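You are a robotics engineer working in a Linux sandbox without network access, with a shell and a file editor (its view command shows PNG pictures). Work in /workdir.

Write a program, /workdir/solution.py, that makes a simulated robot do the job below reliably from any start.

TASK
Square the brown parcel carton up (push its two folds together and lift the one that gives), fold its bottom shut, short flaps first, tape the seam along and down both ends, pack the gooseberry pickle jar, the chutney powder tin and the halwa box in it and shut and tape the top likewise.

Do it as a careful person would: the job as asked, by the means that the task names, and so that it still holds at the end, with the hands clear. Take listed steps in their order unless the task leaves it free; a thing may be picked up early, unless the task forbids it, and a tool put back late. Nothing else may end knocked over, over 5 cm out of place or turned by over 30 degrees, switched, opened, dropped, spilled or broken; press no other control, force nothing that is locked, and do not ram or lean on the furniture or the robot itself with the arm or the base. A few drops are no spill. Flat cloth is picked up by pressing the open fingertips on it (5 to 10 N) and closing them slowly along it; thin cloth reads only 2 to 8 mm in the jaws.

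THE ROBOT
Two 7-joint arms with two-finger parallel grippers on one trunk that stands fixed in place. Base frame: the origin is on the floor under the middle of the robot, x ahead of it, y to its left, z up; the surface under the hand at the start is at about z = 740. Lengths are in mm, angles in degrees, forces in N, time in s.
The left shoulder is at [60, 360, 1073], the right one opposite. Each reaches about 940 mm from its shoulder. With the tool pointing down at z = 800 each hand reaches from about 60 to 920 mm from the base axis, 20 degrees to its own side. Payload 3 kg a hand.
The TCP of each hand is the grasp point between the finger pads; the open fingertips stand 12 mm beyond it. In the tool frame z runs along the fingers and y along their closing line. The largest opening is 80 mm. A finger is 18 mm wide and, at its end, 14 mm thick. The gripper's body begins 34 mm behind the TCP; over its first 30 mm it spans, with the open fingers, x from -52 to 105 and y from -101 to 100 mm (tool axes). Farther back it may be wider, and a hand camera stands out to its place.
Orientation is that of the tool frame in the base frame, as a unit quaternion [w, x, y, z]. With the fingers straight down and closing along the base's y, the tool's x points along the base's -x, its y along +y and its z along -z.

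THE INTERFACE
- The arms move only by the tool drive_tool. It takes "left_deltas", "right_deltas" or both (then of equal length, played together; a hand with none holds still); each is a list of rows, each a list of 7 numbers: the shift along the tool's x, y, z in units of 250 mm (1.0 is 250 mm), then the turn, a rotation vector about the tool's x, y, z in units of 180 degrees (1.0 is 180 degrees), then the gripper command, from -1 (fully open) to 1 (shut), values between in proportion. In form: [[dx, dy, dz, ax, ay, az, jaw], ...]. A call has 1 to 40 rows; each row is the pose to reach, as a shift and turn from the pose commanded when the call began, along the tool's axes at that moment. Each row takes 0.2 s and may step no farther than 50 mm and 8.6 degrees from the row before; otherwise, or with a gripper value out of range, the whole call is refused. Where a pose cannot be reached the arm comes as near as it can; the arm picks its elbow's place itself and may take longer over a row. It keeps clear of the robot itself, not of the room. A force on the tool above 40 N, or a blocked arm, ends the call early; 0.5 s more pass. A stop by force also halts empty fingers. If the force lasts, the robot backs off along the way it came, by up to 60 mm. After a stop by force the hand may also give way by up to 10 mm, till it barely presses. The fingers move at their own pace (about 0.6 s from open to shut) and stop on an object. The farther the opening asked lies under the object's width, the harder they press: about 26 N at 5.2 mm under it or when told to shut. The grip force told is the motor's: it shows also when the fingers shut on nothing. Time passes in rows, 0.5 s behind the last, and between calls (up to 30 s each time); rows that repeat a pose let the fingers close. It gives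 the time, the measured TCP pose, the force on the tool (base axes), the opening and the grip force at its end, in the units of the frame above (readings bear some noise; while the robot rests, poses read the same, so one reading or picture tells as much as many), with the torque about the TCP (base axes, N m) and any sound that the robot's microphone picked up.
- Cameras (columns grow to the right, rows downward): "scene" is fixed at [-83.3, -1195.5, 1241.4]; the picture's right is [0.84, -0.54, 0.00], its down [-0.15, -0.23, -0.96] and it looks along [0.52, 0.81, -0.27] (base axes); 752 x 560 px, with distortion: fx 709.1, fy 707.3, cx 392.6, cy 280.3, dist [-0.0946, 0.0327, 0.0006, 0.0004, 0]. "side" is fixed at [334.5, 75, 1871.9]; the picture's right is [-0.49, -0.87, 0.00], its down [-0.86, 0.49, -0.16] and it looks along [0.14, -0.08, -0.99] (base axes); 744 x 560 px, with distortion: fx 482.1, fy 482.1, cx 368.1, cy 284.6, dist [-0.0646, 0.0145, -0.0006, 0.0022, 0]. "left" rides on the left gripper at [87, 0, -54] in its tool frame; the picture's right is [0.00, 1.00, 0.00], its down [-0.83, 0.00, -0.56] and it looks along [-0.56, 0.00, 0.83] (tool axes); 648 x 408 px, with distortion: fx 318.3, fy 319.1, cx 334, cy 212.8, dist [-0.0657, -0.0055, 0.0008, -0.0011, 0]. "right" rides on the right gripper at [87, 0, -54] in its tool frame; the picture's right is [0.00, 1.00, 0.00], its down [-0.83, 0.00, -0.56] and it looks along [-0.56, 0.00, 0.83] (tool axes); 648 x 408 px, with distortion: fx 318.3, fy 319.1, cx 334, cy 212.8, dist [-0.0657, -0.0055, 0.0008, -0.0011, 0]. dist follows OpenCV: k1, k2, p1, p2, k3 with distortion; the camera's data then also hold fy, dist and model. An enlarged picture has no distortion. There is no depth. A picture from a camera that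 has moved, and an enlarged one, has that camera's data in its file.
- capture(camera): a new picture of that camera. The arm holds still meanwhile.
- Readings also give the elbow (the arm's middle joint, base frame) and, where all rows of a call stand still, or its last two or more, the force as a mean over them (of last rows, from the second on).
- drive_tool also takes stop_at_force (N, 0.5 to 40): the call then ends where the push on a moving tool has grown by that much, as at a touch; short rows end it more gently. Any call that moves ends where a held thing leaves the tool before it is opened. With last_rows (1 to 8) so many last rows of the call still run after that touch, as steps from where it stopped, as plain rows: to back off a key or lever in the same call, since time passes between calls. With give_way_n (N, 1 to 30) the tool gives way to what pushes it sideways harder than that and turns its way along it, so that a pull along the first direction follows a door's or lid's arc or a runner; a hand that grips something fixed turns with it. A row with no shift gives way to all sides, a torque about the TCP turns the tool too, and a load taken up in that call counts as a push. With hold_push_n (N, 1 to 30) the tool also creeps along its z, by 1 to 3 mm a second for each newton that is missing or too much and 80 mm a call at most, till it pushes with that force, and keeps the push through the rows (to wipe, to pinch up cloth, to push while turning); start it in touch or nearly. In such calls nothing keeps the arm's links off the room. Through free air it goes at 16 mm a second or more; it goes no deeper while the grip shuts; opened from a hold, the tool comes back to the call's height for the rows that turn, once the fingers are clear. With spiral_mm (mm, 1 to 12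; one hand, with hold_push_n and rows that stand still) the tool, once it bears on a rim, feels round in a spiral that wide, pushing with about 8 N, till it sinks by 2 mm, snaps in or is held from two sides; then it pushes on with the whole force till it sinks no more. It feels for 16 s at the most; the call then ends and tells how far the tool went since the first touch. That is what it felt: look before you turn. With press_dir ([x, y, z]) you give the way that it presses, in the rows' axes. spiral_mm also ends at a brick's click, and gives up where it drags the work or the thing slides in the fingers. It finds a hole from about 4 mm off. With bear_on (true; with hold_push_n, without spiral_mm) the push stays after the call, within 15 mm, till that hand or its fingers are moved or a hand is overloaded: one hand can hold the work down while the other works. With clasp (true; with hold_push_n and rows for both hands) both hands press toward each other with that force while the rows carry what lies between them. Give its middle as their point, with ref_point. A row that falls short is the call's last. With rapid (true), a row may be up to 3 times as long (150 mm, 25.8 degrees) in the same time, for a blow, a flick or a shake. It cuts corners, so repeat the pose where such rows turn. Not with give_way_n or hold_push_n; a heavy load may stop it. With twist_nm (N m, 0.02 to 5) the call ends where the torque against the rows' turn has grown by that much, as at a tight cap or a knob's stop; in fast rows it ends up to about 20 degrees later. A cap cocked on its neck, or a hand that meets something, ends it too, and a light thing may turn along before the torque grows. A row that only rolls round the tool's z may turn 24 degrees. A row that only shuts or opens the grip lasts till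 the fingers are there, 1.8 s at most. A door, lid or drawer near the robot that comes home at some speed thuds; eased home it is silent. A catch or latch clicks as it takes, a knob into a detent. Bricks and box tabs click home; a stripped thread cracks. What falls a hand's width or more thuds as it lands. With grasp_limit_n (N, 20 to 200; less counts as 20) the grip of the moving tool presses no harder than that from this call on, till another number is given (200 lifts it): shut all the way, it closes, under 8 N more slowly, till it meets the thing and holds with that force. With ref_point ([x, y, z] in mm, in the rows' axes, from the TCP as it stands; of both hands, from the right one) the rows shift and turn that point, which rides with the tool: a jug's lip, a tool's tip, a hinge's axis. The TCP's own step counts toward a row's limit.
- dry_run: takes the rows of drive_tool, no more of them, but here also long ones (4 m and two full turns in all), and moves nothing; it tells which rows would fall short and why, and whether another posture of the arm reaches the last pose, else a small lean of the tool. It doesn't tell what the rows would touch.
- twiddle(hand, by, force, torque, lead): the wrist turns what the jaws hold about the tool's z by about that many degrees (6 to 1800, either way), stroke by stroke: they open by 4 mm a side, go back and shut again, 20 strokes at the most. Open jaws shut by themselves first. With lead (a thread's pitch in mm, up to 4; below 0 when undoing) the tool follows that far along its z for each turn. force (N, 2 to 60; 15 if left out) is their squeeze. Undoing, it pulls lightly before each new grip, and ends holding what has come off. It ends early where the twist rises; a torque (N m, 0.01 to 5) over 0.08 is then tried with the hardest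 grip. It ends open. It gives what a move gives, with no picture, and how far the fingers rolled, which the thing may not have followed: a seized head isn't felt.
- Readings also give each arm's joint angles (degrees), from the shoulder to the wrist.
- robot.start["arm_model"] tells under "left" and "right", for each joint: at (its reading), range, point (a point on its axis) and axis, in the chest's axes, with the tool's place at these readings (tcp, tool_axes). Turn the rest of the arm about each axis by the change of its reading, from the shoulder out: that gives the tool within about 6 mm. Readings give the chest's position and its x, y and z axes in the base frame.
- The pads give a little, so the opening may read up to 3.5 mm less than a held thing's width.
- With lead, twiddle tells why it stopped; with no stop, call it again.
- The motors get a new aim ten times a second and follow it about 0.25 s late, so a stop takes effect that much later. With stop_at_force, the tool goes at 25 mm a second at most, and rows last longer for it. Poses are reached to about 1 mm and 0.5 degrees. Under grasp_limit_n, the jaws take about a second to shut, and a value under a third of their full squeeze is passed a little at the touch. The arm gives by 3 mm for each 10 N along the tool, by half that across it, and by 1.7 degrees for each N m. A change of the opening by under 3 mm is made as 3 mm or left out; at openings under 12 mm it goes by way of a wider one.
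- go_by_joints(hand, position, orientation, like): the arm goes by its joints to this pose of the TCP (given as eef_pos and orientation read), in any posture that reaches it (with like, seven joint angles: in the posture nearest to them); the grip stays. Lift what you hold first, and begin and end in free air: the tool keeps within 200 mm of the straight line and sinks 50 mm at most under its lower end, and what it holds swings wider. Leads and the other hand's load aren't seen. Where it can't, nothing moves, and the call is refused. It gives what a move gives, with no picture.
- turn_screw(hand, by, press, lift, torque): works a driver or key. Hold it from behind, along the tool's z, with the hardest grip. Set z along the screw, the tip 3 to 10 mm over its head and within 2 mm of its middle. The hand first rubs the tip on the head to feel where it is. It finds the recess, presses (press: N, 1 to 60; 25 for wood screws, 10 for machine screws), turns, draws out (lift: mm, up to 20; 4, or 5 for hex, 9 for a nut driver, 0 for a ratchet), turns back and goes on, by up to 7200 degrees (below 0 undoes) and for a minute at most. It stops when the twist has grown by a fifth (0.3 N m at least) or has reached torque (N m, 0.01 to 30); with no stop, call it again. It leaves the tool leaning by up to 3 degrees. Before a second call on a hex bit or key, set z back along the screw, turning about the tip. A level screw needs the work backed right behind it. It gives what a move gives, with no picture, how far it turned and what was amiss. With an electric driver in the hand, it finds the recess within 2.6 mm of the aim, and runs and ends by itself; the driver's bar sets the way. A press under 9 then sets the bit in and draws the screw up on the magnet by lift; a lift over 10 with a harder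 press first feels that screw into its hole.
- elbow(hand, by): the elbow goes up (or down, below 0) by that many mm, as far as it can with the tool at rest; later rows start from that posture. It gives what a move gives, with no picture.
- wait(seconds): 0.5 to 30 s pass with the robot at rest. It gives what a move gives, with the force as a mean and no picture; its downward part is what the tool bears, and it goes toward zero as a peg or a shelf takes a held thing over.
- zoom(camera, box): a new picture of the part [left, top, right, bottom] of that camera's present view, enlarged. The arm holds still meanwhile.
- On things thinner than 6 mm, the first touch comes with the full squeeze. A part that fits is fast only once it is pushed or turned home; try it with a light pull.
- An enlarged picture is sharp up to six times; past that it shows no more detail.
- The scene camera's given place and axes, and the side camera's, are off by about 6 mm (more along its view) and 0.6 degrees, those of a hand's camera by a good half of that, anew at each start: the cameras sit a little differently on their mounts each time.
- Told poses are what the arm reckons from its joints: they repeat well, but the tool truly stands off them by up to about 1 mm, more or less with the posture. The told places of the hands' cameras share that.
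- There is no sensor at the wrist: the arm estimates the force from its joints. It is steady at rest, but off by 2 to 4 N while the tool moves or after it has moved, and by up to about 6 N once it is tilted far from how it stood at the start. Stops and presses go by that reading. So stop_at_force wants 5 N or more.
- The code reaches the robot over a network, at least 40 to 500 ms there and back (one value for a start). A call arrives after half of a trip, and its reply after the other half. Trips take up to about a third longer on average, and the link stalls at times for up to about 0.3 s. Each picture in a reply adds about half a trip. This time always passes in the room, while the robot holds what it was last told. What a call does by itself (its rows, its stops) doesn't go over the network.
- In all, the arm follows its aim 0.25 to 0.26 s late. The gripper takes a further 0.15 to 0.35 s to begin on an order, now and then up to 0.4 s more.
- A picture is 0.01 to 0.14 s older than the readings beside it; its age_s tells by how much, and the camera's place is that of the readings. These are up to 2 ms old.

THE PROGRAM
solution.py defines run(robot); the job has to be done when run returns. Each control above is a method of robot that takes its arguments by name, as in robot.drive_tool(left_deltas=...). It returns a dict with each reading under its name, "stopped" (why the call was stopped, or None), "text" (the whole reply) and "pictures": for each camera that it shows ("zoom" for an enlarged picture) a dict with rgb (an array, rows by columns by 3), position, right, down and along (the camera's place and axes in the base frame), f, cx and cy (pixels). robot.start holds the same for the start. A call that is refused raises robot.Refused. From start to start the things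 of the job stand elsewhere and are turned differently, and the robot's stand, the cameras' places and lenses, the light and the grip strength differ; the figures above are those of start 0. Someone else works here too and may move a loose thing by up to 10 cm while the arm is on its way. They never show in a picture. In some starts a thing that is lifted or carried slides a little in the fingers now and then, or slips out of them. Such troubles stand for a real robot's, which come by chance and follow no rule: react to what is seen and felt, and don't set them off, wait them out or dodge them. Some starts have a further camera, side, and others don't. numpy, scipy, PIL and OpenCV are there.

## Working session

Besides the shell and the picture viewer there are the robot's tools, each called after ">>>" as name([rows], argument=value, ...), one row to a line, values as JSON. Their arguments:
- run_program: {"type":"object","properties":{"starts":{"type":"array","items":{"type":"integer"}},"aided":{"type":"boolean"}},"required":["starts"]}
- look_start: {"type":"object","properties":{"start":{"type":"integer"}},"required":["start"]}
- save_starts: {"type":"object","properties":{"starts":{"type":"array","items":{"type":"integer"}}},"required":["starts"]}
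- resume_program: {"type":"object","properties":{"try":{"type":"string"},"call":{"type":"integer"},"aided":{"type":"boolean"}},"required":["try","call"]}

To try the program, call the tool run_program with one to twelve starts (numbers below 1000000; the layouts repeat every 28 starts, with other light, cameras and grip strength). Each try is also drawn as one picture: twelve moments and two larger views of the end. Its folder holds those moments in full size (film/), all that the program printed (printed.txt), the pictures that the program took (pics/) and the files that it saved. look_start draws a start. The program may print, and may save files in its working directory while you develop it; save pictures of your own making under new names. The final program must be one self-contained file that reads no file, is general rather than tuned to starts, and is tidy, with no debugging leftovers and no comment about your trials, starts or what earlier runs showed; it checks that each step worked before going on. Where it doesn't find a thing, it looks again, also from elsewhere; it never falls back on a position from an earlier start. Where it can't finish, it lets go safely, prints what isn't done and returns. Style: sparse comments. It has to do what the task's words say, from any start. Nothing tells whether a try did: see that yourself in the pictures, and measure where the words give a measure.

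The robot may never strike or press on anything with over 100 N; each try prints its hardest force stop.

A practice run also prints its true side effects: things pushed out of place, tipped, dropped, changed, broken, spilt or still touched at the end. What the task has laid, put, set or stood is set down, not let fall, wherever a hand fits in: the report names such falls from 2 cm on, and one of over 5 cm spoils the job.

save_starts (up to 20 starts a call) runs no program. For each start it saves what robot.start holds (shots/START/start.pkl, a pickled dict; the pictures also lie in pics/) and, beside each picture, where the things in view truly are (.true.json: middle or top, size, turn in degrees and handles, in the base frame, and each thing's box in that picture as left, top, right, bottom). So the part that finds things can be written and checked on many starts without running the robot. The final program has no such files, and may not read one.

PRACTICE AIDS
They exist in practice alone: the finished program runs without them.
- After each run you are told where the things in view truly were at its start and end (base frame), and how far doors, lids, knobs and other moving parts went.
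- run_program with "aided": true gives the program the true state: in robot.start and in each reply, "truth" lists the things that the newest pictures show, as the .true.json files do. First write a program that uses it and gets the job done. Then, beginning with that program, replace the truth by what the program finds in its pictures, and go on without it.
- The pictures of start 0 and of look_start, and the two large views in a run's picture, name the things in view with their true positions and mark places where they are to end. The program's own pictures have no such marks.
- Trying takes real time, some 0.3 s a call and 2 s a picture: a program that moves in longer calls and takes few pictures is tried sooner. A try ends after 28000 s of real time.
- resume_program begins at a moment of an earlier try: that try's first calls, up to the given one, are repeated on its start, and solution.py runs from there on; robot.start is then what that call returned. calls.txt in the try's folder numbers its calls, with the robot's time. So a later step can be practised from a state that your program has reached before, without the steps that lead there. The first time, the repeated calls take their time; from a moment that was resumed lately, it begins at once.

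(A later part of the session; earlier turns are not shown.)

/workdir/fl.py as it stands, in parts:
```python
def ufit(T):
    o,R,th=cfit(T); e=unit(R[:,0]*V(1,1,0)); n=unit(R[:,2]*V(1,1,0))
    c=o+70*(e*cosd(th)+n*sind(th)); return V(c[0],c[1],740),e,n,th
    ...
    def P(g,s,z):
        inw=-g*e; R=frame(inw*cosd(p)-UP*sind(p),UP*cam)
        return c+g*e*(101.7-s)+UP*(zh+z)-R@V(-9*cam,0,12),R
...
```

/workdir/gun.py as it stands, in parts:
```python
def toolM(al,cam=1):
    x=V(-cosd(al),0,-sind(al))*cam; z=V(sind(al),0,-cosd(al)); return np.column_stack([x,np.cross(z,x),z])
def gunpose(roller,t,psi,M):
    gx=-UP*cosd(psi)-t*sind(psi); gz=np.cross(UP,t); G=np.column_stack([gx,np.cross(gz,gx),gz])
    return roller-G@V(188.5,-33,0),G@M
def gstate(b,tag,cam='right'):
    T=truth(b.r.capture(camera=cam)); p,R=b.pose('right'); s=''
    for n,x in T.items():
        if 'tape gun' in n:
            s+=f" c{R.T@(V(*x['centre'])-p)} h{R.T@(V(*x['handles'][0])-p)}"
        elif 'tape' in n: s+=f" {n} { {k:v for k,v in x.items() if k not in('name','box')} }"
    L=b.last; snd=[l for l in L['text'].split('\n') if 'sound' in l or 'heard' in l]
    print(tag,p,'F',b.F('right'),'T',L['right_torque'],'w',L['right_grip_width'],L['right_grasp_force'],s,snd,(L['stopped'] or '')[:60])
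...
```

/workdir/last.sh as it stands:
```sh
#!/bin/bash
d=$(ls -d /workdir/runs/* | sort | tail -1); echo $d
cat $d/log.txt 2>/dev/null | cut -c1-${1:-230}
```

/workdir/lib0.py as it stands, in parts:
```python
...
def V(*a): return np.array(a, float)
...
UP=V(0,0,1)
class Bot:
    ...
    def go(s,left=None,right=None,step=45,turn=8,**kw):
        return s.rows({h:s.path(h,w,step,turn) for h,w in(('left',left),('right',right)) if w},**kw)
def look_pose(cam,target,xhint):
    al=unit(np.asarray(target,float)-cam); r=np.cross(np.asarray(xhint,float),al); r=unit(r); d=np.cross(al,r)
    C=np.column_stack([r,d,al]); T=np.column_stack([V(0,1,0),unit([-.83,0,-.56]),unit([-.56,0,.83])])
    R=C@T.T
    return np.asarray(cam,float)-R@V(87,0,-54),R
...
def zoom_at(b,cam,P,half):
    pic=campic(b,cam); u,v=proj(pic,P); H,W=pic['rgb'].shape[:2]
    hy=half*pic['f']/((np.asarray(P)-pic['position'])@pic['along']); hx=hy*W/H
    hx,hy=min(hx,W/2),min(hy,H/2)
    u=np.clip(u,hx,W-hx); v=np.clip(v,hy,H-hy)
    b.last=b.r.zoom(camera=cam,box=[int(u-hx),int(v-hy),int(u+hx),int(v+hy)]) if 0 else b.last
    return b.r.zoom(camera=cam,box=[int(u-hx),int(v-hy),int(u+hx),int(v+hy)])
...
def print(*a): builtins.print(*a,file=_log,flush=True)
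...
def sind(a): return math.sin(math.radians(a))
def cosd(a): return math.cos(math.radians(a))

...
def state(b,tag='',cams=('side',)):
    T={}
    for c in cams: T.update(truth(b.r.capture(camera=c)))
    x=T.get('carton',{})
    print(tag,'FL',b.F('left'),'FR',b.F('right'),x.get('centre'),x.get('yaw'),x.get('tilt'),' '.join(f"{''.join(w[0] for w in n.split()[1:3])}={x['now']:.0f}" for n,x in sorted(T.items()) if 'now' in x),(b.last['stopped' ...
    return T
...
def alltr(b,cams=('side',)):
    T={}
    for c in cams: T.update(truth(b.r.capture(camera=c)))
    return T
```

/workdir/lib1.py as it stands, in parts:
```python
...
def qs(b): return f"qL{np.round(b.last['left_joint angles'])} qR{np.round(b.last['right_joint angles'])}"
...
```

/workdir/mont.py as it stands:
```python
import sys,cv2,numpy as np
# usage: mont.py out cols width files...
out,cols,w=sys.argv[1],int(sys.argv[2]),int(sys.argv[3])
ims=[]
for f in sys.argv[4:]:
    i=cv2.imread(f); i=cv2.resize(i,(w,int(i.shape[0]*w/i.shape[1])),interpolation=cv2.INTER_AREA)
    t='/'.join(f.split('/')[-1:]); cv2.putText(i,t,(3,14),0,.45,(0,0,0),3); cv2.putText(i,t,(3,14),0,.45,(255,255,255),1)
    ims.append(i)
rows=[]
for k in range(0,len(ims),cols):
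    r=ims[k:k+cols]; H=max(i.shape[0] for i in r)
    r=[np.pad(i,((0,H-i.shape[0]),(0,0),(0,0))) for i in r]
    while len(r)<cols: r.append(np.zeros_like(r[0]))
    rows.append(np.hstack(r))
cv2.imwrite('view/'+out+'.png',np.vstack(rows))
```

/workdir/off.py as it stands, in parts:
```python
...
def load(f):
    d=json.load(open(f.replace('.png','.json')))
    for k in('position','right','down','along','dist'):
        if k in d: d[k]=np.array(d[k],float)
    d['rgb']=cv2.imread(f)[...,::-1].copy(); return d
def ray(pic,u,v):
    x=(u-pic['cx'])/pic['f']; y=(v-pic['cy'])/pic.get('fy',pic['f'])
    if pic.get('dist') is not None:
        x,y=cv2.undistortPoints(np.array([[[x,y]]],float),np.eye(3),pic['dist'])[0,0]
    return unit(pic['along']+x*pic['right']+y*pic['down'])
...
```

View /workdir/view/a.png

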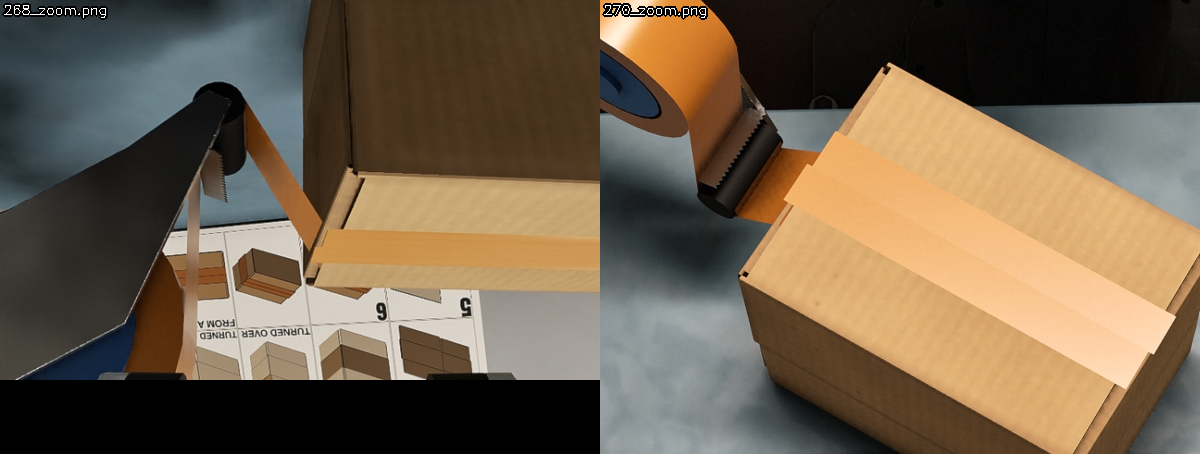

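```bash
cd /workdir && cat off.py; python - <<'EOF'
import json,cv2,numpy as np
f='runs/039_start21/pics/268_zoom'
j=json.load(open(f+'.json')); print({k:v for k,v in j.items() if k!='truth'})
im=cv2.imread(f+'.png'); print(im.shape)
im=cv2.resize(im[40:330,140:420],None,fx=3,fy=3,interpolation=cv2.INTER_CUBIC); cv2.imwrite('view/a.png',(255*(im/255.)**.6).astype('uint8'))
EOF
```

```text
import json,cv2,numpy as np
exec(open('/workdir/lib0.py').read())
def load(f):
    d=json.load(open(f.replace('.png','.json')))
    for k in('position','right','down','along','dist'):
        if k in d: d[k]=np.array(d[k],float)
    d['rgb']=cv2.imread(f)[...,::-1].copy(); return d
def ray(pic,u,v):
    x=(u-pic['cx'])/pic['f']; y=(v-pic['cy'])/pic.get('fy',pic['f'])
    if pic.get('dist') is not None:
        x,y=cv2.undistortPoints(np.array([[[x,y]]],float),np.eye(3),pic['dist'])[0,0]
    return unit(pic['along']+x*pic['right']+y*pic['down'])
def onz(pic,u,v,z):
    d=ray(pic,u,v); return pic['position']+d*(z-pic['position'][2])/d[2]
def tri(obs):
    A=np.zeros((3,3)); b=np.zeros(3)
    for pic,u,v in obs:
        d=ray(pic,u,v); M=np.eye(3)-np.outer(d,d); A+=M; b+=M@pic['position']
    return np.linalg.solve(A,b)
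{'position': [202.2, -75.7, 997.3], 'right': [0.452, 0.892, -0.0022], 'down': [0.3805, -0.1905, 0.905], 'along': [0.8068, -0.4098, -0.4255], 'f': 557.5, 'cx': 323.2, 'cy': 202.4, 'age_s': 0.039}
(411, 648, 3)
```

View /workdir/view/a.png

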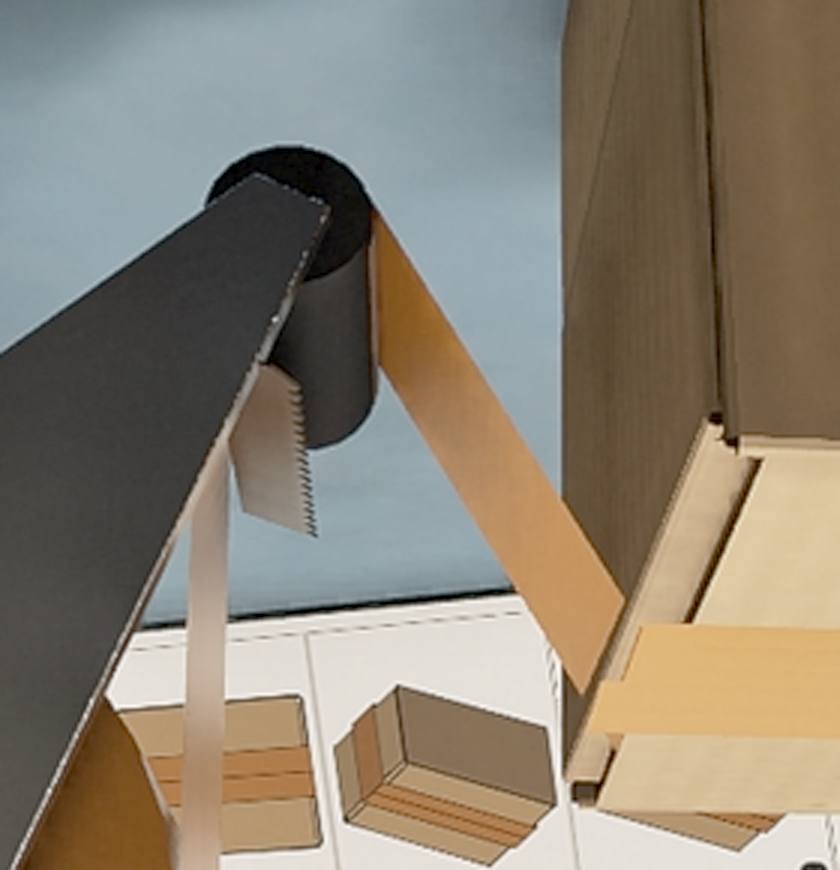

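```bash
cd /workdir && python - <<'EOF'
exec(open('off.py').read()); print=builtins.print
pic=load('runs/039_start21/pics/268_zoom.png')
c=V(465,-86.9,914); a=-121.7; e=V(cosd(a),sind(a),0); n=np.cross(UP,e)
def on(u,v,y):
    d=ray(pic,u/3+140,v/3+40); t=(y-(pic['position']-c)@n)/(d@n); P=pic['position']+d*t-c; return V(P@e,P[2])
for nm,u,v,y in(('roller',290,212,-26),('roller L',206,205,-26),('roller R',374,215,-26),('roller top',290,146,-26),('roller far R',377,395,26),('blade near',300,385,-26),('blade far',315,535,26),('blade root',235,445,0),('wall corner',705,422,-70),('wall corner far',567,775,70),('span at wall near',624,598,-24),('span at wall far',584,693,24),('span roller near',376,210,-24),('span roller far',380,365,24)):
    print(nm,on(u,v,y))
EOF
```

```text
roller [149.2 -54.9]
roller L [161.2 -55.4]
roller R [137.1 -55.1]
roller top [150.  -66.5]
roller far R [137.1 -53.5]
blade near [145.9 -26.7]
blade far [146.1 -26.9]
blade root [157.2 -30. ]
wall corner [98.3 -0.5]
wall corner far [100.2   0.3]
span at wall near [101.5   2.2]
span at wall far [101.8  -0.3]
span roller near [137.  -57.4]
span roller far [136.8 -58.4]
```

```bash
cd /workdir && tail -20 runs/038_start21/calls.txt | tr '\n' ';'; cat > exp3.py <<'EOF'
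def run(robot):
    b=Bot(robot); c,e,n,th=ufit(alltr(b)); print(c,e,n,th)
    M=toolM(18); G=lambda s,z,ps,y=0:gunpose(c+e*s+n*y+UP*(174+z),e,ps,M)
    def st(tag):
        F=b.F('right'); L=b.F('left'); print(tag,'R',V(F@e,F@n,F[2]),'L',V(L@e,L@n,L[2]),'T',round(V(*b.last['right_torque'])@n,2),b.last['right_grip_width'],[l for l in b.last['text'].split('\n') if 'heard' in l],b.last['stopped'])
    b.go(right=[G(114,-10,60)],step=6); st('114')
    for s in(111,108,106,104):
        b.go(right=[G(s,-10,60)],step=6); st(s)
    state(b)
    for z in(-25,-40,-55,-65):
        b.go(right=[G(104,z,60)],step=6); st(z)
    state(b)
    for ps in(50,42,36,30):
        b.go(right=[G(106+max(0,42-ps)*.45,-65,ps)],step=6,turn=4); st(ps)
    gstate(b,'tilt'); state(b)
    b.go(right=[G(125,-70,30)],step=6); st('off')
    b.go(right=[G(150,-60,45)],step=6); st('off')
    b.go(left=[(b.cmd['left'][0]+UP*30,),(b.cmd['left'][0]+UP*30-n*180,)]); state(b,'left off')
    b.go(left=[look_pose(c-n*230+e*170+UP*260,c+e*110+UP*150,UP)])
    zoom_at(b,'left',c+UP*140+e*110,90)
EOF
cat lib0.py kin.py lib1.py cl.py fl.py gun.py exp3.py > solution.py
```

```text
195 240.2 s capture;196 242.4 s drive_tool;197 242.5 s capture;198 242.7 s capture;199 245.5 s drive_tool;200 246.9 s drive_tool;201 247.0 s capture;202 247.1 s capture;203 251.0 s drive_tool;204 251.1 s capture;205 251.2 s capture;206 251.3 s capture;207 251.5 s zoom;208 253.1 s drive_tool;209 253.2 s capture;210 253.4 s capture;211 255.0 s drive_tool;212 255.1 s capture;213 255.2 s capture;214 255.4 s zoom;
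```

>>> resume_program(try="038_start21", call=206, aided=true)

```text
start 21: the program ran to its end; ended at 276 s after 25 calls; force stops 0; side effects: parcel gun is still touched; picture: runs/040_start21/film.png
truly, at the start (base frame, mm): brown parcel carton middle [490.0, -10.0, 742.0], turned -90.0 degrees; gooseberry pickle jar middle [606.0, 249.0, 782.0], turned 59.0 degrees; brown parcel carton inside top [445.0, -10.0, 813.0], turned -90.0 degrees; chutney powder tin middle [529.0, 295.0, 783.0], turned 59.0 degrees; halwa box middle [452.0, 341.0, 778.0], turned 59.0 degrees; brown parcel carton back wall middle [490.0, -150.0, 751.0], turned to 178.0 degrees (shut 90.0, open 0.0); brown parcel carton left wall middle [490.0, 20.0, 748.0], turned to 2.0 degrees (shut 90.0, open 0.0); brown parcel carton back bottom flap middle [404.0, -150.0, 751.0], turned to 0.0 degrees (shut 90.0, open 0.0); brown parcel carton right wall middle [490.0, -180.0, 744.0], turned to 2.0 degrees (shut 90.0, open 0.0); brown parcel carton front bottom flap middle [404.0, -10.0, 742.0], turned to 0.0 degrees (shut 90.0, open 0.0); brown parcel carton back top flap middle [576.0, -150.0, 751.0], turned to 0.0 degrees (shut 90.0, open 0.0); brown parcel carton left bottom flap middle [408.0, 20.0, 748.0], turned to 0.0 degrees (shut 90.0, open 0.0); brown parcel carton front top flap middle [576.0, -10.0, 742.0], turned to 0.0 degrees (shut 90.0, open 0.0); brown parcel carton right bottom flap middle [408.0, -180.0, 744.0], turned to -0.0 degrees (shut 90.0, open 0.0); brown parcel carton left top flap middle [572.0, 20.0, 748.0], turned to 0.0 degrees (shut 90.0, open 0.0); food board middle [529.0, 295.0, 744.0], turned 59.0 degrees
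truly, at the end (base frame, mm): brown parcel carton middle [408.0, -43.0, 861.0], turned -121.0 degrees; gooseberry pickle jar middle [606.0, 249.0, 782.0], turned 59.0 degrees; brown parcel carton inside top [469.0, -81.0, 906.0], turned -121.0 degrees; chutney powder tin middle [529.0, 295.0, 783.0], turned 59.0 degrees; halwa box middle [452.0, 341.0, 778.0], turned 59.0 degrees; blue tape gun middle [353.0, -268.0, 981.0], turned 58.0 degrees; brown parcel carton right bottom flap middle [434.0, -139.0, 908.0], turned to 90.0 degrees (shut 90.0, open 0.0); brown parcel carton right wall middle [415.0, -169.0, 861.0], turned to 88.7 degrees (shut 90.0, open 0.0); brown parcel carton front bottom flap middle [438.0, -62.0, 912.0], turned to 90.3 degrees (shut 90.0, open 0.0); brown parcel carton back bottom flap middle [498.0, -102.0, 912.0], turned to 90.3 degrees (shut 90.0, open 0.0); brown parcel carton right top flap middle [415.0, -169.0, 779.0], turned to 0.0 degrees (shut 90.0, open 0.0); brown parcel carton left bottom flap middle [502.0, -25.0, 908.0], turned to 90.0 degrees (shut 90.0, open 0.0); brown parcel carton front top flap middle [408.0, -44.0, 775.0], turned to 1.4 degrees (shut 90.0, open 0.0); brown parcel carton back wall middle [528.0, -121.0, 861.0], turned to 91.3 degrees (shut 90.0, open 0.0); brown parcel carton left wall middle [521.0, 5.0, 861.0], turned to 88.7 degrees (shut 90.0, open 0.0); brown parcel carton back top flap middle [528.0, -121.0, 775.0], turned to 1.5 degrees (shut 90.0, open 0.0)
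truly, parts that move: brown parcel carton back wall turns from 90 (shut) to 0 (open) degrees: 178 at the start, 91.3 to 178 on the way, 91.3 at the end; brown parcel carton left wall turns from 90 (shut) to 0 (open) degrees: 2 at the start, 2 to 88.7 on the way, 88.7 at the end; brown parcel carton back bottom flap turns from 90 (shut) to 0 (open) degrees: 0 at the start, 0 to 90.3 on the way, 90.3 at the end; brown parcel carton right wall turns from 90 (shut) to 0 (open) degrees: 2 at the start, 2 to 88.7 on the way, 88.7 at the end; brown parcel carton front bottom flap turns from 90 (shut) to 0 (open) degrees: 0 at the start, 0 to 90.3 on the way, 90.3 at the end; brown parcel carton back top flap turns from 90 (shut) to 0 (open) degrees: 0 at the start, 0 to 2.9 on the way, 1.5 at the end; brown parcel carton left bottom flap turns from 90 (shut) to 0 (open) degrees: 0 at the start, 0 to 90 on the way, 90 at the end; brown parcel carton front top flap turns from 90 (shut) to 0 (open) degrees: 0 at the start, 0 to 3.4 on the way, 1.4 at the end
```

```bash
cd /workdir && ./last.sh 200 | grep -v "^left_\|^right_"; d=$(ls -d runs/* | tail -1); tail -3 $d/calls.txt; python mont.py a 1 648 $(ls $d/pics/*zoom.png | tail -1)
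```

```text
/workdir/runs/040_start21
[465.  -86.9 740. ] [-0.5 -0.9  0. ] [ 0.9 -0.5 -0. ] 88.7
114 R [ 0.6 -1.3 -2.2] L [-0.9  0.4  9.7] T -0.12 22.0 [] None
111 R [ 2.5 -1.3 -2.1] L [-1.7  0.1  9.6] T -0.32 22.0 [] None
108 R [ 3.1 -1.4 -3.4] L [-1.9  0.7  9.4] T -0.3 22.8 [] None
106 R [ 3.7 -1.4 -3.5] L [-1.8  0.4  9.6] T -0.41 23.2 [] None
104 R [ 3.9 -1.  -3.1] L [-1.9  0.7  9.5] T -0.58 23.2 [] None
 FL [1.6 1.2 9.5] FR [-2.9 -2.8 -3.1] [405.0, -48.0, 862.0] -122.0 90 bb=90 bt=3 bw=91 fb=90 ft=3 lb=90 lt=-0 lw=89 rb=90 rw=89 
-25 R [ 1.1 -0.1 -2.5] L [-1.3  0.6  9.5] T -0.36 23.6 [] None
-40 R [ 1.8 -1.2 -2.4] L [-1.3  0.5  9.7] T -0.52 23.6 [] None
-55 R [ 0.4  0.3 -3.2] L [ 0.  -0.6  8. ] T -0.48 23.6 [] None
-65 R [ 1.2 -0.3 -3.4] L [ 0.3 -0.4  7.6] T -0.32 23.6 [] None
 FL [-0.5  0.   7.6] FR [-0.9 -0.8 -3.4] [405.0, -48.0, 861.0] -122.0 90 bb=90 bt=3 bw=91 fb=90 ft=3 lb=90 lt=-0 lw=89 rb=90 rw=89 
50 R [ 1.8  0.7 -4.5] L [ 0.5 -1.1  7.8] T -0.12 23.6 [] None
42 R [12.  -1.8  2.4] L [-4.5 -0.5  6.7] T -0.36 23.9 [] None
36 R [11.2  1.5  2. ] L [-4.7  1.   7.1] T -0.34 24.7 [] None
30 R [14.6  0.5 11.1] L [-4.2 -0.4  8.2] T -0.39 25.5 [] None
tilt [ 370.4 -240.2 1032.9] F [ -7.3 -12.7  11.1] T [-0.17, 0.46, 0.64] w 25.5 19.9  c[-51.8   7.9  15.4] h[ 39.2   6.6 -12.9] [] 
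 FL [1.9 3.8 8.2] FR [ -7.3 -12.7  11.1] [408.0, -42.0, 861.0] -121.0 90 bb=90 bt=2 bw=91 fb=90 ft=2 lb=90 lt=-0 lw=89 rb=90 rw=89 
off R [-1.9 -0.3 -4.5] L [-2.5  0.4  8.5] T 0.15 24.3 [] None
off R [-1.7  1.6 -4.2] L [-1.8  1.6  7.6] T -0.16 23.6 ['heard: snap'] None
left off FL [1.1 0.1 0.5] FR [ 1.6  0.2 -5.1] [408.0, -43.0, 861.0] -121.0 90 bb=90 bw=91 fb=90 ft=1 lb=90 lt=-0 lw=89 rb=90 rt=0 rw=89 
229 275.5 s drive_tool
230 275.6 s capture
231 275.7 s zoom
```

View /workdir/view/a.png

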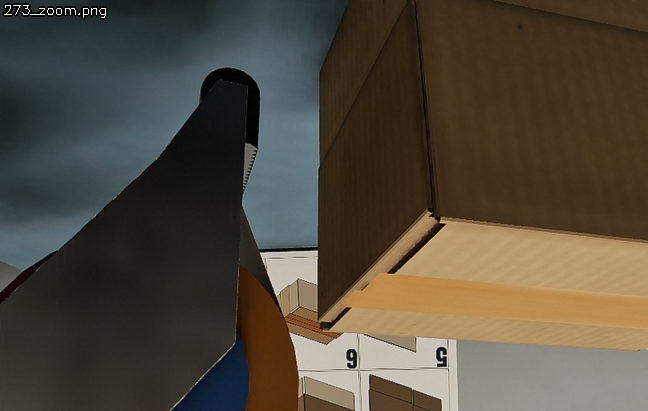

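```bash
cd /workdir && cat > exp3.py <<'EOF'
def run(robot):
    b=Bot(robot); c,e,n,th=ufit(alltr(b)); print(c,e,n,th)
    M=toolM(18); G=lambda s,z,ps,y=0:gunpose(c+e*s+n*y+UP*(174+z),e,ps,M)
    def st(tag):
        F=b.F('right'); L=b.F('left'); print(tag,'R',V(F@e,F@n,F[2]),'L',V(L@e,L@n,L[2]),'T',round(V(*b.last['right_torque'])@n,2),b.last['right_grip_width'],[l for l in b.last['text'].split('\n') if 'heard' in l],b.last['stopped'])
    b.go(left=[(b.cmd['left'][0]-UP*3,)])
    b.go(right=[G(118,-4,70),G(118,-6,80),G(118,-8,90),G(118,-10,98)],step=16); st('118'); print(qs(b))
    for s in(116,114,113,112):
        b.go(right=[G(s,-10,98)],step=6); st(s)
    state(b)
    for z in(-20,-30,-40,-50,-60):
        b.go(right=[G(112,z,98)],step=6); st(z)
    state(b)
    b.go(right=[G(125,-60,98)],step=6); st('off')
    b.go(right=[G(150,-60,90)],step=6); st('off')
    b.go(left=[(b.cmd['left'][0]+UP*30,),(b.cmd['left'][0]+UP*30-n*180,)]); state(b,'left off')
    b.go(left=[look_pose(c-n*230+e*170+UP*260,c+e*110+UP*150,UP)])
    zoom_at(b,'left',c+UP*140+e*110,90)
EOF
cat lib0.py kin.py lib1.py cl.py fl.py gun.py exp3.py > solution.py
```

```text
(no output)
```

>>> resume_program(try="038_start21", call=206, aided=true)

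```text
start 21: the program ran to its end; ended at 271 s after 21 calls; force stops 0; side effects: parcel gun is still touched; picture: runs/041_start21/film.png
truly, at the start (base frame, mm): brown parcel carton middle [490.0, -10.0, 742.0], turned -90.0 degrees; gooseberry pickle jar middle [606.0, 249.0, 782.0], turned 59.0 degrees; brown parcel carton inside top [445.0, -10.0, 813.0], turned -90.0 degrees; chutney powder tin middle [529.0, 295.0, 783.0], turned 59.0 degrees; halwa box middle [452.0, 341.0, 778.0], turned 59.0 degrees; brown parcel carton back wall middle [490.0, -150.0, 751.0], turned to 178.0 degrees (shut 90.0, open 0.0); brown parcel carton left wall middle [490.0, 20.0, 748.0], turned to 2.0 degrees (shut 90.0, open 0.0); brown parcel carton back bottom flap middle [404.0, -150.0, 751.0], turned to 0.0 degrees (shut 90.0, open 0.0); brown parcel carton right wall middle [490.0, -180.0, 744.0], turned to 2.0 degrees (shut 90.0, open 0.0); brown parcel carton front bottom flap middle [404.0, -10.0, 742.0], turned to 0.0 degrees (shut 90.0, open 0.0); brown parcel carton back top flap middle [576.0, -150.0, 751.0], turned to 0.0 degrees (shut 90.0, open 0.0); brown parcel carton left bottom flap middle [408.0, 20.0, 748.0], turned to 0.0 degrees (shut 90.0, open 0.0); brown parcel carton front top flap middle [576.0, -10.0, 742.0], turned to 0.0 degrees (shut 90.0, open 0.0); brown parcel carton right bottom flap middle [408.0, -180.0, 744.0], turned to -0.0 degrees (shut 90.0, open 0.0); brown parcel carton left top flap middle [572.0, 20.0, 748.0], turned to 0.0 degrees (shut 90.0, open 0.0); food board middle [529.0, 295.0, 744.0], turned 59.0 degrees
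truly, at the end (base frame, mm): brown parcel carton middle [406.0, -47.0, 861.0], turned -121.0 degrees; gooseberry pickle jar middle [606.0, 249.0, 782.0], turned 59.0 degrees; brown parcel carton inside top [467.0, -84.0, 906.0], turned -121.0 degrees; chutney powder tin middle [529.0, 295.0, 783.0], turned 59.0 degrees; halwa box middle [452.0, 341.0, 778.0], turned 59.0 degrees; blue tape gun middle [311.0, -335.0, 904.0], turned 58.0 degrees; brown parcel carton right bottom flap middle [433.0, -142.0, 908.0], turned to 90.0 degrees (shut 90.0, open 0.0); brown parcel carton right wall middle [414.0, -173.0, 861.0], turned to 88.7 degrees (shut 90.0, open 0.0); brown parcel carton front bottom flap middle [436.0, -65.0, 912.0], turned to 90.3 degrees (shut 90.0, open 0.0); brown parcel carton back bottom flap middle [497.0, -106.0, 912.0], turned to 90.3 degrees (shut 90.0, open 0.0); brown parcel carton right top flap middle [413.0, -172.0, 779.0], turned to 0.0 degrees (shut 90.0, open 0.0); brown parcel carton left bottom flap middle [500.0, -29.0, 908.0], turned to 90.0 degrees (shut 90.0, open 0.0); brown parcel carton front top flap middle [407.0, -48.0, 775.0], turned to 2.0 degrees (shut 90.0, open 0.0); brown parcel carton back wall middle [527.0, -124.0, 861.0], turned to 91.3 degrees (shut 90.0, open 0.0); brown parcel carton left wall middle [520.0, 1.0, 861.0], turned to 88.7 degrees (shut 90.0, open 0.0); brown parcel carton back top flap middle [526.0, -124.0, 775.0], turned to 1.9 degrees (shut 90.0, open 0.0)
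truly, parts that move: brown parcel carton back wall turns from 90 (shut) to 0 (open) degrees: 178 at the start, 91.3 to 178 on the way, 91.3 at the end; brown parcel carton left wall turns from 90 (shut) to 0 (open) degrees: 2 at the start, 2 to 88.7 on the way, 88.7 at the end; brown parcel carton back bottom flap turns from 90 (shut) to 0 (open) degrees: 0 at the start, 0 to 90.3 on the way, 90.3 at the end; brown parcel carton right wall turns from 90 (shut) to 0 (open) degrees: 2 at the start, 2 to 88.7 on the way, 88.7 at the end; brown parcel carton front bottom flap turns from 90 (shut) to 0 (open) degrees: 0 at the start, 0 to 90.3 on the way, 90.3 at the end; brown parcel carton back top flap turns from 90 (shut) to 0 (open) degrees: 0 at the start, 0 to 3.1 on the way, 1.9 at the end; brown parcel carton left bottom flap turns from 90 (shut) to 0 (open) degrees: 0 at the start, 0 to 90 on the way, 90 at the end; brown parcel carton front top flap turns from 90 (shut) to 0 (open) degrees: 0 at the start, 0 to 2.8 on the way, 2 at the end
```

```bash
cd /workdir && ./last.sh 200 | grep -v "^left_\|^right_"; d=$(ls -d runs/* | tail -1); tail -3 $d/calls.txt; python mont.py a 1 648 $(ls $d/pics/*zoom.png | tail -1)
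```

```text
/workdir/runs/041_start21
[465.  -86.9 740. ] [-0.5 -0.9  0. ] [ 0.9 -0.5 -0. ] 88.7
118 R [ 0.2  0.1 -3.8] L [ 0.2 -0.6 15.9] T 0.14 22.0 [] None
qL[-78. -43. 108. 115.  60.  65.  59.] qR[-60.  30.  35. 139.  20. 102. -77.]
116 R [ 0.8  0.3 -4. ] L [ 0.1 -0.9 16.2] T 0.04 22.0 [] None
114 R [ 3.4 -0.2 -4.2] L [-1.3 -1.3 16.2] T 0.11 22.0 [] None
113 R [ 5.5  0.1 -4. ] L [-2.1 -1.  14.6] T 0.26 22.0 ['heard: rip'] None
112 R [ 6.2 -0.5 -4.4] L [-2.7 -0.2 14.5] T 0.04 22.0 [] None
 FL [ 1.2  2.4 14.5] FR [-3.7 -5.  -4.4] [406.0, -47.0, 863.0] -122.0 90 bb=90 bt=3 bw=91 fb=90 ft=2 lb=90 lt=-0 lw=89 rb=90 rw=89 
-20 R [ 6.1  0.5 -2.6] L [-3.9  0.1 14.3] T 0.06 22.0 ['heard: rip'] None
-30 R [ 5.9 -0.4 -3.2] L [-3.4  0.9 13.5] T 0.03 22.0 [] None
-40 R [ 6.  -0.3 -2.5] L [-3.9  1.1 13.4] T 0.08 22.0 ['heard: rip'] None
-50 R [ 7.6  0.2 -1.8] L [-3.3  1.4 13.2] T 0.1 22.0 [] None
-60 R [ 8.4 -0.6 -1.7] L [-3.6  0.7 12.8] T 0.02 22.0 [] None
 FL [ 2.5  2.7 12.8] FR [-4.9 -6.8 -1.7] [407.0, -47.0, 861.0] -121.0 90 bb=90 bt=3 bw=91 fb=90 ft=2 lb=90 lt=-0 lw=89 rb=90 rw=89 
off R [-0.5 -1.  -4.2] L [-3.7  0.1 12.8] T 0.11 22.0 [] None
off R [-1.9  0.7 -5.4] L [-3.6  0.5 13.2] T -0.1 22.0 [] None
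left off FL [ 1.4 -1.  -1.7] FR [ 1.3  0.9 -4.8] [406.0, -47.0, 861.0] -121.0 90 bb=90 bw=91 fb=90 ft=2 lb=90 lt=-0 lw=89 rb=90 rt=0 rw=89 
225 271.0 s drive_tool
226 271.1 s capture
227 271.2 s zoom
```

View /workdir/view/a.png

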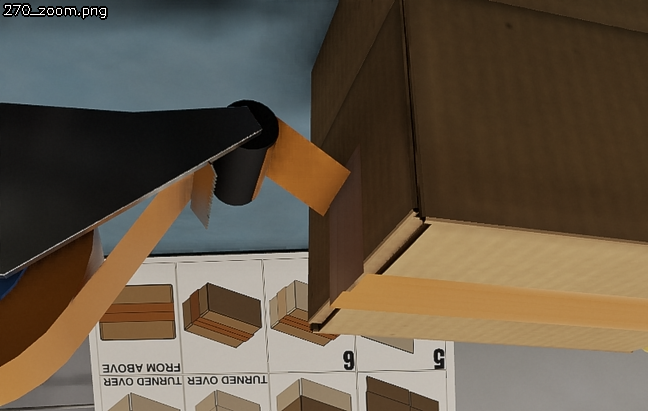

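```bash
cd /workdir && tail -22 runs/041_start21/calls.txt | tr '\n' ';'; python - <<'EOF'
exec(open('off.py').read()); print=builtins.print
pic=load('runs/041_start21/pics/270_zoom.png')
c=V(466.5,-85.5,914); a=-121.4; e=V(cosd(a),sind(a),0); n=np.cross(UP,e)
def on(u,v,y):
    d=ray(pic,u,v); t=(y-(pic['position']-c)@n)/(d@n); P=pic['position']+d*t-c; return V(P@e,P[2])
for nm,u,v,y in(('tape end',359,145,-24),('span',350,171,-24),('tape top',362,262,-24),('corner',416,211,-70),('nip',279,120,-24),('roller',254,124,-26)):
    print(nm,on(u,v,y))
EOF
cat >> gun.py <<'EOF'
def st(b,e,tag):
    n=np.cross(UP,e); F=b.F('right'); L=b.F('left'); print(tag,'R',V(F@e,F@n,F[2]),'L',V(L@e,L@n,L[2]),'T',round(V(*b.last['right_torque'])@n,2),b.last['right_grip_width'],[l for l in b.last['text'].split('\n') if 'heard' in l],b.last['stopped'])
    return 'snap' in b.last['text']
EOF
cat > exp3.py <<'EOF'
def run(robot):
    b=Bot(robot); c,e,n,th=ufit(alltr(b)); print(c,e,n,th)
    M=toolM(18); G=lambda s,z,ps,y=0:gunpose(c+e*s+n*y+UP*(174+z),e,ps,M)
    for w in((122,-50,95),(122,-50,80),(122,-50,70),(122,-50,60),(122,-50,52),(122,-50,45),(125,-50,38),(128,-50,30),(135,-50,30),(145,-50,30),(155,-50,30),(165,-50,30),(165,-50,20),(175,-45,10),(190,-45,10)):
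        b.go(right=[G(*w)],step=20,turn=5)
        if st(b,e,w): break
    b.go(left=[(b.cmd['left'][0]+UP*30,),(b.cmd['left'][0]+UP*30-n*180,)]); state(b,'left off')
    b.go(left=[look_pose(c-n*230+e*170+UP*260,c+e*110+UP*150,UP)])
    zoom_at(b,'left',c+UP*140+e*110,90)
EOF
cat lib0.py kin.py lib1.py cl.py fl.py gun.py exp3.py > solution.py
```

```text
206 251.3 s capture;207 251.5 s capture;208 252.3 s drive_tool;209 255.1 s drive_tool;210 255.9 s drive_tool;211 256.7 s drive_tool;212 257.5 s drive_tool;213 258.3 s drive_tool;214 258.4 s capture;215 259.4 s drive_tool;216 260.4 s drive_tool;217 261.4 s drive_tool;218 262.4 s drive_tool;219 263.4 s drive_tool;220 263.4 s capture;221 264.7 s drive_tool;222 266.5 s drive_tool;223 268.0 s drive_tool;224 268.1 s capture;225 271.0 s drive_tool;226 271.1 s capture;227 271.2 s zoom;tape end [101.3 -52.8]
span [105.6 -39.2]
tape top [101.4   1.6]
corner [97.5  0.1]
nip [136.9 -59.7]
roller [147.6 -54.6]
```

>>> resume_program(try="041_start21", call=218, aided=true)

```text
start 21: the program ran to its end; ended at 282 s after 21 calls; force stops 0; side effects: parcel gun is still touched; picture: runs/042_start21/film.png
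truly, at the start (base frame, mm): brown parcel carton middle [490.0, -10.0, 742.0], turned -90.0 degrees; gooseberry pickle jar middle [606.0, 249.0, 782.0], turned 59.0 degrees; brown parcel carton inside top [445.0, -10.0, 813.0], turned -90.0 degrees; chutney powder tin middle [529.0, 295.0, 783.0], turned 59.0 degrees; halwa box middle [452.0, 341.0, 778.0], turned 59.0 degrees; brown parcel carton back wall middle [490.0, -150.0, 751.0], turned to 178.0 degrees (shut 90.0, open 0.0); brown parcel carton left wall middle [490.0, 20.0, 748.0], turned to 2.0 degrees (shut 90.0, open 0.0); brown parcel carton back bottom flap middle [404.0, -150.0, 751.0], turned to 0.0 degrees (shut 90.0, open 0.0); brown parcel carton right wall middle [490.0, -180.0, 744.0], turned to 2.0 degrees (shut 90.0, open 0.0); brown parcel carton front bottom flap middle [404.0, -10.0, 742.0], turned to 0.0 degrees (shut 90.0, open 0.0); brown parcel carton back top flap middle [576.0, -150.0, 751.0], turned to 0.0 degrees (shut 90.0, open 0.0); brown parcel carton left bottom flap middle [408.0, 20.0, 748.0], turned to 0.0 degrees (shut 90.0, open 0.0); brown parcel carton front top flap middle [576.0, -10.0, 742.0], turned to 0.0 degrees (shut 90.0, open 0.0); brown parcel carton right bottom flap middle [408.0, -180.0, 744.0], turned to -0.0 degrees (shut 90.0, open 0.0); brown parcel carton left top flap middle [572.0, 20.0, 748.0], turned to 0.0 degrees (shut 90.0, open 0.0); food board middle [529.0, 295.0, 744.0], turned 59.0 degrees
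truly, at the end (base frame, mm): brown parcel carton middle [404.0, -47.0, 861.0], turned -121.0 degrees; gooseberry pickle jar middle [606.0, 249.0, 782.0], turned 59.0 degrees; brown parcel carton inside top [466.0, -85.0, 906.0], turned -121.0 degrees; chutney powder tin middle [529.0, 295.0, 783.0], turned 59.0 degrees; halwa box middle [452.0, 341.0, 778.0], turned 59.0 degrees; blue tape gun middle [381.0, -224.0, 1017.0], turned 58.0 degrees; brown parcel carton right bottom flap middle [431.0, -143.0, 908.0], turned to 90.0 degrees (shut 90.0, open 0.0); brown parcel carton right wall middle [412.0, -173.0, 861.0], turned to 88.6 degrees (shut 90.0, open 0.0); brown parcel carton front bottom flap middle [435.0, -66.0, 912.0], turned to 90.3 degrees (shut 90.0, open 0.0); brown parcel carton back bottom flap middle [495.0, -106.0, 912.0], turned to 90.3 degrees (shut 90.0, open 0.0); brown parcel carton right top flap middle [412.0, -173.0, 779.0], turned to 0.0 degrees (shut 90.0, open 0.0); brown parcel carton left bottom flap middle [499.0, -29.0, 908.0], turned to 90.0 degrees (shut 90.0, open 0.0); brown parcel carton front top flap middle [405.0, -48.0, 775.0], turned to 1.7 degrees (shut 90.0, open 0.0); brown parcel carton back wall middle [525.0, -125.0, 861.0], turned to 91.4 degrees (shut 90.0, open 0.0); brown parcel carton left wall middle [518.0, 1.0, 861.0], turned to 88.6 degrees (shut 90.0, open 0.0); brown parcel carton back top flap middle [525.0, -124.0, 775.0], turned to 1.6 degrees (shut 90.0, open 0.0)
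truly, parts that move: brown parcel carton back wall turns from 90 (shut) to 0 (open) degrees: 178 at the start, 91.3 to 178 on the way, 91.4 at the end; brown parcel carton left wall turns from 90 (shut) to 0 (open) degrees: 2 at the start, 2 to 88.7 on the way, 88.6 at the end; brown parcel carton back bottom flap turns from 90 (shut) to 0 (open) degrees: 0 at the start, 0 to 90.3 on the way, 90.3 at the end; brown parcel carton right wall turns from 90 (shut) to 0 (open) degrees: 2 at the start, 2 to 88.7 on the way, 88.6 at the end; brown parcel carton front bottom flap turns from 90 (shut) to 0 (open) degrees: 0 at the start, 0 to 90.3 on the way, 90.3 at the end; brown parcel carton back top flap turns from 90 (shut) to 0 (open) degrees: 0 at the start, 0 to 3.1 on the way, 1.6 at the end; brown parcel carton left bottom flap turns from 90 (shut) to 0 (open) degrees: 0 at the start, 0 to 90 on the way, 90 at the end; brown parcel carton front top flap turns from 90 (shut) to 0 (open) degrees: 0 at the start, 0 to 2.8 on the way, 1.7 at the end
```

```bash
cd /workdir && ./last.sh 200 | grep -v "^left_\|^right_"; d=$(ls -d runs/* | tail -1); tail -3 $d/calls.txt; python mont.py a 1 648 $(ls $d/pics/*zoom.png | tail -1)
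```

```text
/workdir/runs/042_start21
[466.9 -85.9 740. ] [-0.5 -0.9  0. ] [ 0.9 -0.5 -0. ] 88.7
(122, -50, 95) R [ 0.3 -0.7 -5.4] L [-0.4  0.9 13. ] T 0.12 22.0 [] None
(122, -50, 80) R [ 0.8 -0.9 -5.1] L [ 0.4 -0.5 14.6] T 0.03 22.0 [] None
(122, -50, 70) R [-0.3 -0.2 -6. ] L [ 1.3 -0.6 15.3] T 0.04 22.0 [] None
(122, -50, 60) R [ 1.  -0.2 -4.4] L [ 0.7 -0.8 15. ] T 0.15 22.0 [] None
(122, -50, 52) R [-0.7 -0.1 -6.7] L [ 1.1 -1.3 15.1] T 0.2 22.0 [] None
(122, -50, 45) R [ 2.3  0.7 -4.8] L [ 1.  -1.8 15.5] T 0.07 22.0 [] None
(125, -50, 38) R [ 1.5 -0.8 -4.9] L [ 0.9 -1.2 14.8] T 0.04 22.0 [] None
(128, -50, 30) R [-0.   2.2 -4.3] L [ 1.  -0.9 15. ] T 0.09 22.0 [] None
(135, -50, 30) R [-0.4  2.  -4.2] L [ 0.9 -0.6 14.5] T -0.02 22.0 [] None
(145, -50, 30) R [-0.4  0.7 -5.1] L [ 1.1 -0.7 14.7] T 0.17 22.0 [] None
(155, -50, 30) R [ 0.6  0.1 -5.3] L [ 0.5  0.2 14.1] T 0.11 22.0 [] None
(165, -50, 30) R [ 0.6  0.2 -5. ] L [ 1.4 -0.4 14.8] T 0.12 22.0 [] None
(165, -50, 20) R [ 0.3 -0.2 -5.5] L [ 1.3  0.3 14. ] T 0.19 22.0 [] None
(175, -45, 10) R [ 1.5  0.9 -4.6] L [ 0.1 -0.5 15.1] T 0.3 22.0 [] None
(190, -45, 10) R [-0.6 -1.1 -5.3] L [ 0.1 -0.2 14.5] T 0.12 22.0 [] None
left off FL [ 1.9  0.  -0.1] FR [-0.9 -0.4 -6.1] [404.0, -47.0, 861.0] -121.0 90 bb=90 bw=91 fb=90 ft=2 lb=90 lt=-0 lw=89 rb=90 rt=0 rw=89 
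237 281.6 s drive_tool
238 281.7 s capture
239 281.9 s zoom
```

View /workdir/view/a.png

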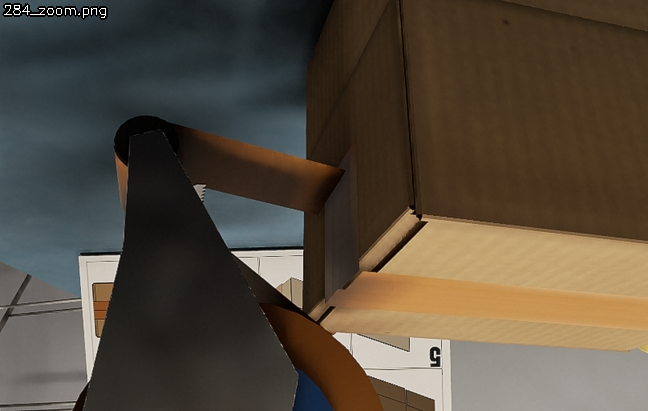

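```bash
cd /workdir && tail -8 runs/042_start21/calls.txt | tr '\n' ';'; cat > exp3.py <<'EOF'
def run(robot):
    b=Bot(robot); c,e,n,th=ufit(alltr(b)); print(c,e,n,th)
    M=toolM(18); G=lambda s,z,ps,y=0:gunpose(c+e*s+n*y+UP*(174+z),e,ps,M)
    for s in(195,200,205,210,215,220,230,240,255,270,290,320):
        b.go(right=[G(s,-45,10)],step=20,turn=5)
        if st(b,e,s): break
    state(b)
    zoom_at(b,'left',c+UP*140+e*150,110)
EOF
cat lib0.py kin.py lib1.py cl.py fl.py gun.py exp3.py > solution.py
```

```text
232 275.1 s drive_tool;233 276.3 s drive_tool;234 277.1 s drive_tool;235 278.7 s drive_tool;236 278.8 s capture;237 281.6 s drive_tool;238 281.7 s capture;239 281.9 s zoom;
```

>>> resume_program(try="042_start21", call=239, aided=true)

```text
start 21: the program ran to its end; ended at 285 s after 7 calls; force stops 0; side effects: parcel gun is still touched; picture: runs/043_start21/film.png
truly, at the start (base frame, mm): brown parcel carton middle [490.0, -10.0, 742.0], turned -90.0 degrees; gooseberry pickle jar middle [606.0, 249.0, 782.0], turned 59.0 degrees; brown parcel carton inside top [445.0, -10.0, 813.0], turned -90.0 degrees; chutney powder tin middle [529.0, 295.0, 783.0], turned 59.0 degrees; halwa box middle [452.0, 341.0, 778.0], turned 59.0 degrees; brown parcel carton back wall middle [490.0, -150.0, 751.0], turned to 178.0 degrees (shut 90.0, open 0.0); brown parcel carton left wall middle [490.0, 20.0, 748.0], turned to 2.0 degrees (shut 90.0, open 0.0); brown parcel carton back bottom flap middle [404.0, -150.0, 751.0], turned to 0.0 degrees (shut 90.0, open 0.0); brown parcel carton right wall middle [490.0, -180.0, 744.0], turned to 2.0 degrees (shut 90.0, open 0.0); brown parcel carton front bottom flap middle [404.0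, -10.0, 742.0], turned to 0.0 degrees (shut 90.0, open 0.0); brown parcel carton back top flap middle [576.0, -150.0, 751.0], turned to 0.0 degrees (shut 90.0, open 0.0); brown parcel carton left bottom flap middle [408.0, 20.0, 748.0], turned to 0.0 degrees (shut 90.0, open 0.0); brown parcel carton front top flap middle [576.0, -10.0, 742.0], turned to 0.0 degrees (shut 90.0, open 0.0); brown parcel carton right bottom flap middle [408.0, -180.0, 744.0], turned to -0.0 degrees (shut 90.0, open 0.0); brown parcel carton left top flap middle [572.0, 20.0, 748.0], turned to 0.0 degrees (shut 90.0, open 0.0); food board middle [529.0, 295.0, 744.0], turned 59.0 degrees
truly, at the end (base frame, mm): brown parcel carton middle [404.0, -47.0, 861.0], turned -121.0 degrees; gooseberry pickle jar middle [606.0, 249.0, 782.0], turned 59.0 degrees; brown parcel carton inside top [466.0, -85.0, 906.0], turned -121.0 degrees; chutney powder tin middle [529.0, 295.0, 783.0], turned 59.0 degrees; halwa box middle [452.0, 341.0, 778.0], turned 59.0 degrees; blue tape gun middle [371.0, -240.0, 1018.0], turned 58.0 degrees; brown parcel carton right bottom flap middle [431.0, -143.0, 908.0], turned to 90.0 degrees (shut 90.0, open 0.0); brown parcel carton right wall middle [412.0, -173.0, 861.0], turned to 88.6 degrees (shut 90.0, open 0.0); brown parcel carton front bottom flap middle [435.0, -66.0, 912.0], turned to 90.3 degrees (shut 90.0, open 0.0); brown parcel carton back bottom flap middle [495.0, -106.0, 912.0], turned to 90.3 degrees (shut 90.0, open 0.0); brown parcel carton right top flap middle [412.0, -173.0, 779.0], turned to 0.0 degrees (shut 90.0, open 0.0); brown parcel carton left bottom flap middle [499.0, -29.0, 908.0], turned to 90.0 degrees (shut 90.0, open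 0.0); brown parcel carton front top flap middle [405.0, -48.0, 775.0], turned to 1.7 degrees (shut 90.0, open 0.0); brown parcel carton back wall middle [525.0, -125.0, 861.0], turned to 91.4 degrees (shut 90.0, open 0.0); brown parcel carton left wall middle [518.0, 1.0, 861.0], turned to 88.6 degrees (shut 90.0, open 0.0); brown parcel carton back top flap middle [525.0, -124.0, 775.0], turned to 1.6 degrees (shut 90.0, open 0.0)
truly, parts that move: brown parcel carton back wall turns from 90 (shut) to 0 (open) degrees: 178 at the start, 91.3 to 178 on the way, 91.4 at the end; brown parcel carton left wall turns from 90 (shut) to 0 (open) degrees: 2 at the start, 2 to 88.7 on the way, 88.6 at the end; brown parcel carton back bottom flap turns from 90 (shut) to 0 (open) degrees: 0 at the start, 0 to 90.3 on the way, 90.3 at the end; brown parcel carton right wall turns from 90 (shut) to 0 (open) degrees: 2 at the start, 2 to 88.7 on the way, 88.6 at the end; brown parcel carton front bottom flap turns from 90 (shut) to 0 (open) degrees: 0 at the start, 0 to 90.3 on the way, 90.3 at the end; brown parcel carton back top flap turns from 90 (shut) to 0 (open) degrees: 0 at the start, 0 to 3 on the way, 1.6 at the end; brown parcel carton left bottom flap turns from 90 (shut) to 0 (open) degrees: 0 at the start, 0 to 90 on the way, 90 at the end; brown parcel carton front top flap turns from 90 (shut) to 0 (open) degrees: 0 at the start, 0 to 2.5 on the way, 1.7 at the end
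```

```bash
cd /workdir && ./last.sh 200 | grep -v "^left_\|^right_"; d=$(ls -d runs/* | tail -1); tail -3 $d/calls.txt; python mont.py a 1 548 $(ls $d/pics/*zoom.png | tail -1)
```

```text
/workdir/runs/043_start21
[464.7 -86.  740. ] [-0.5 -0.9  0. ] [ 0.9 -0.5 -0. ] 88.6
195 R [-2.5 -0.6 -5.3] L [-1.   0.2  0.1] T 0.03 22.0 [] None
200 R [-3.2 -0.1 -5.4] L [-0.6  0.4  0.3] T 0.05 22.0 [] None
205 R [-3.3 -0.4 -5.8] L [-0.5  0.   0. ] T -0.09 22.0 ['heard: snap'] None
 FL [0.3 0.4 0. ] FR [ 1.4  3.  -5.8] [404.0, -47.0, 861.0] -121.0 90 bb=90 bt=2 bw=91 fb=90 ft=2 lb=90 lw=89 rb=90 rt=0 rw=89 
244 284.5 s capture
245 284.6 s capture
246 284.8 s zoom
```

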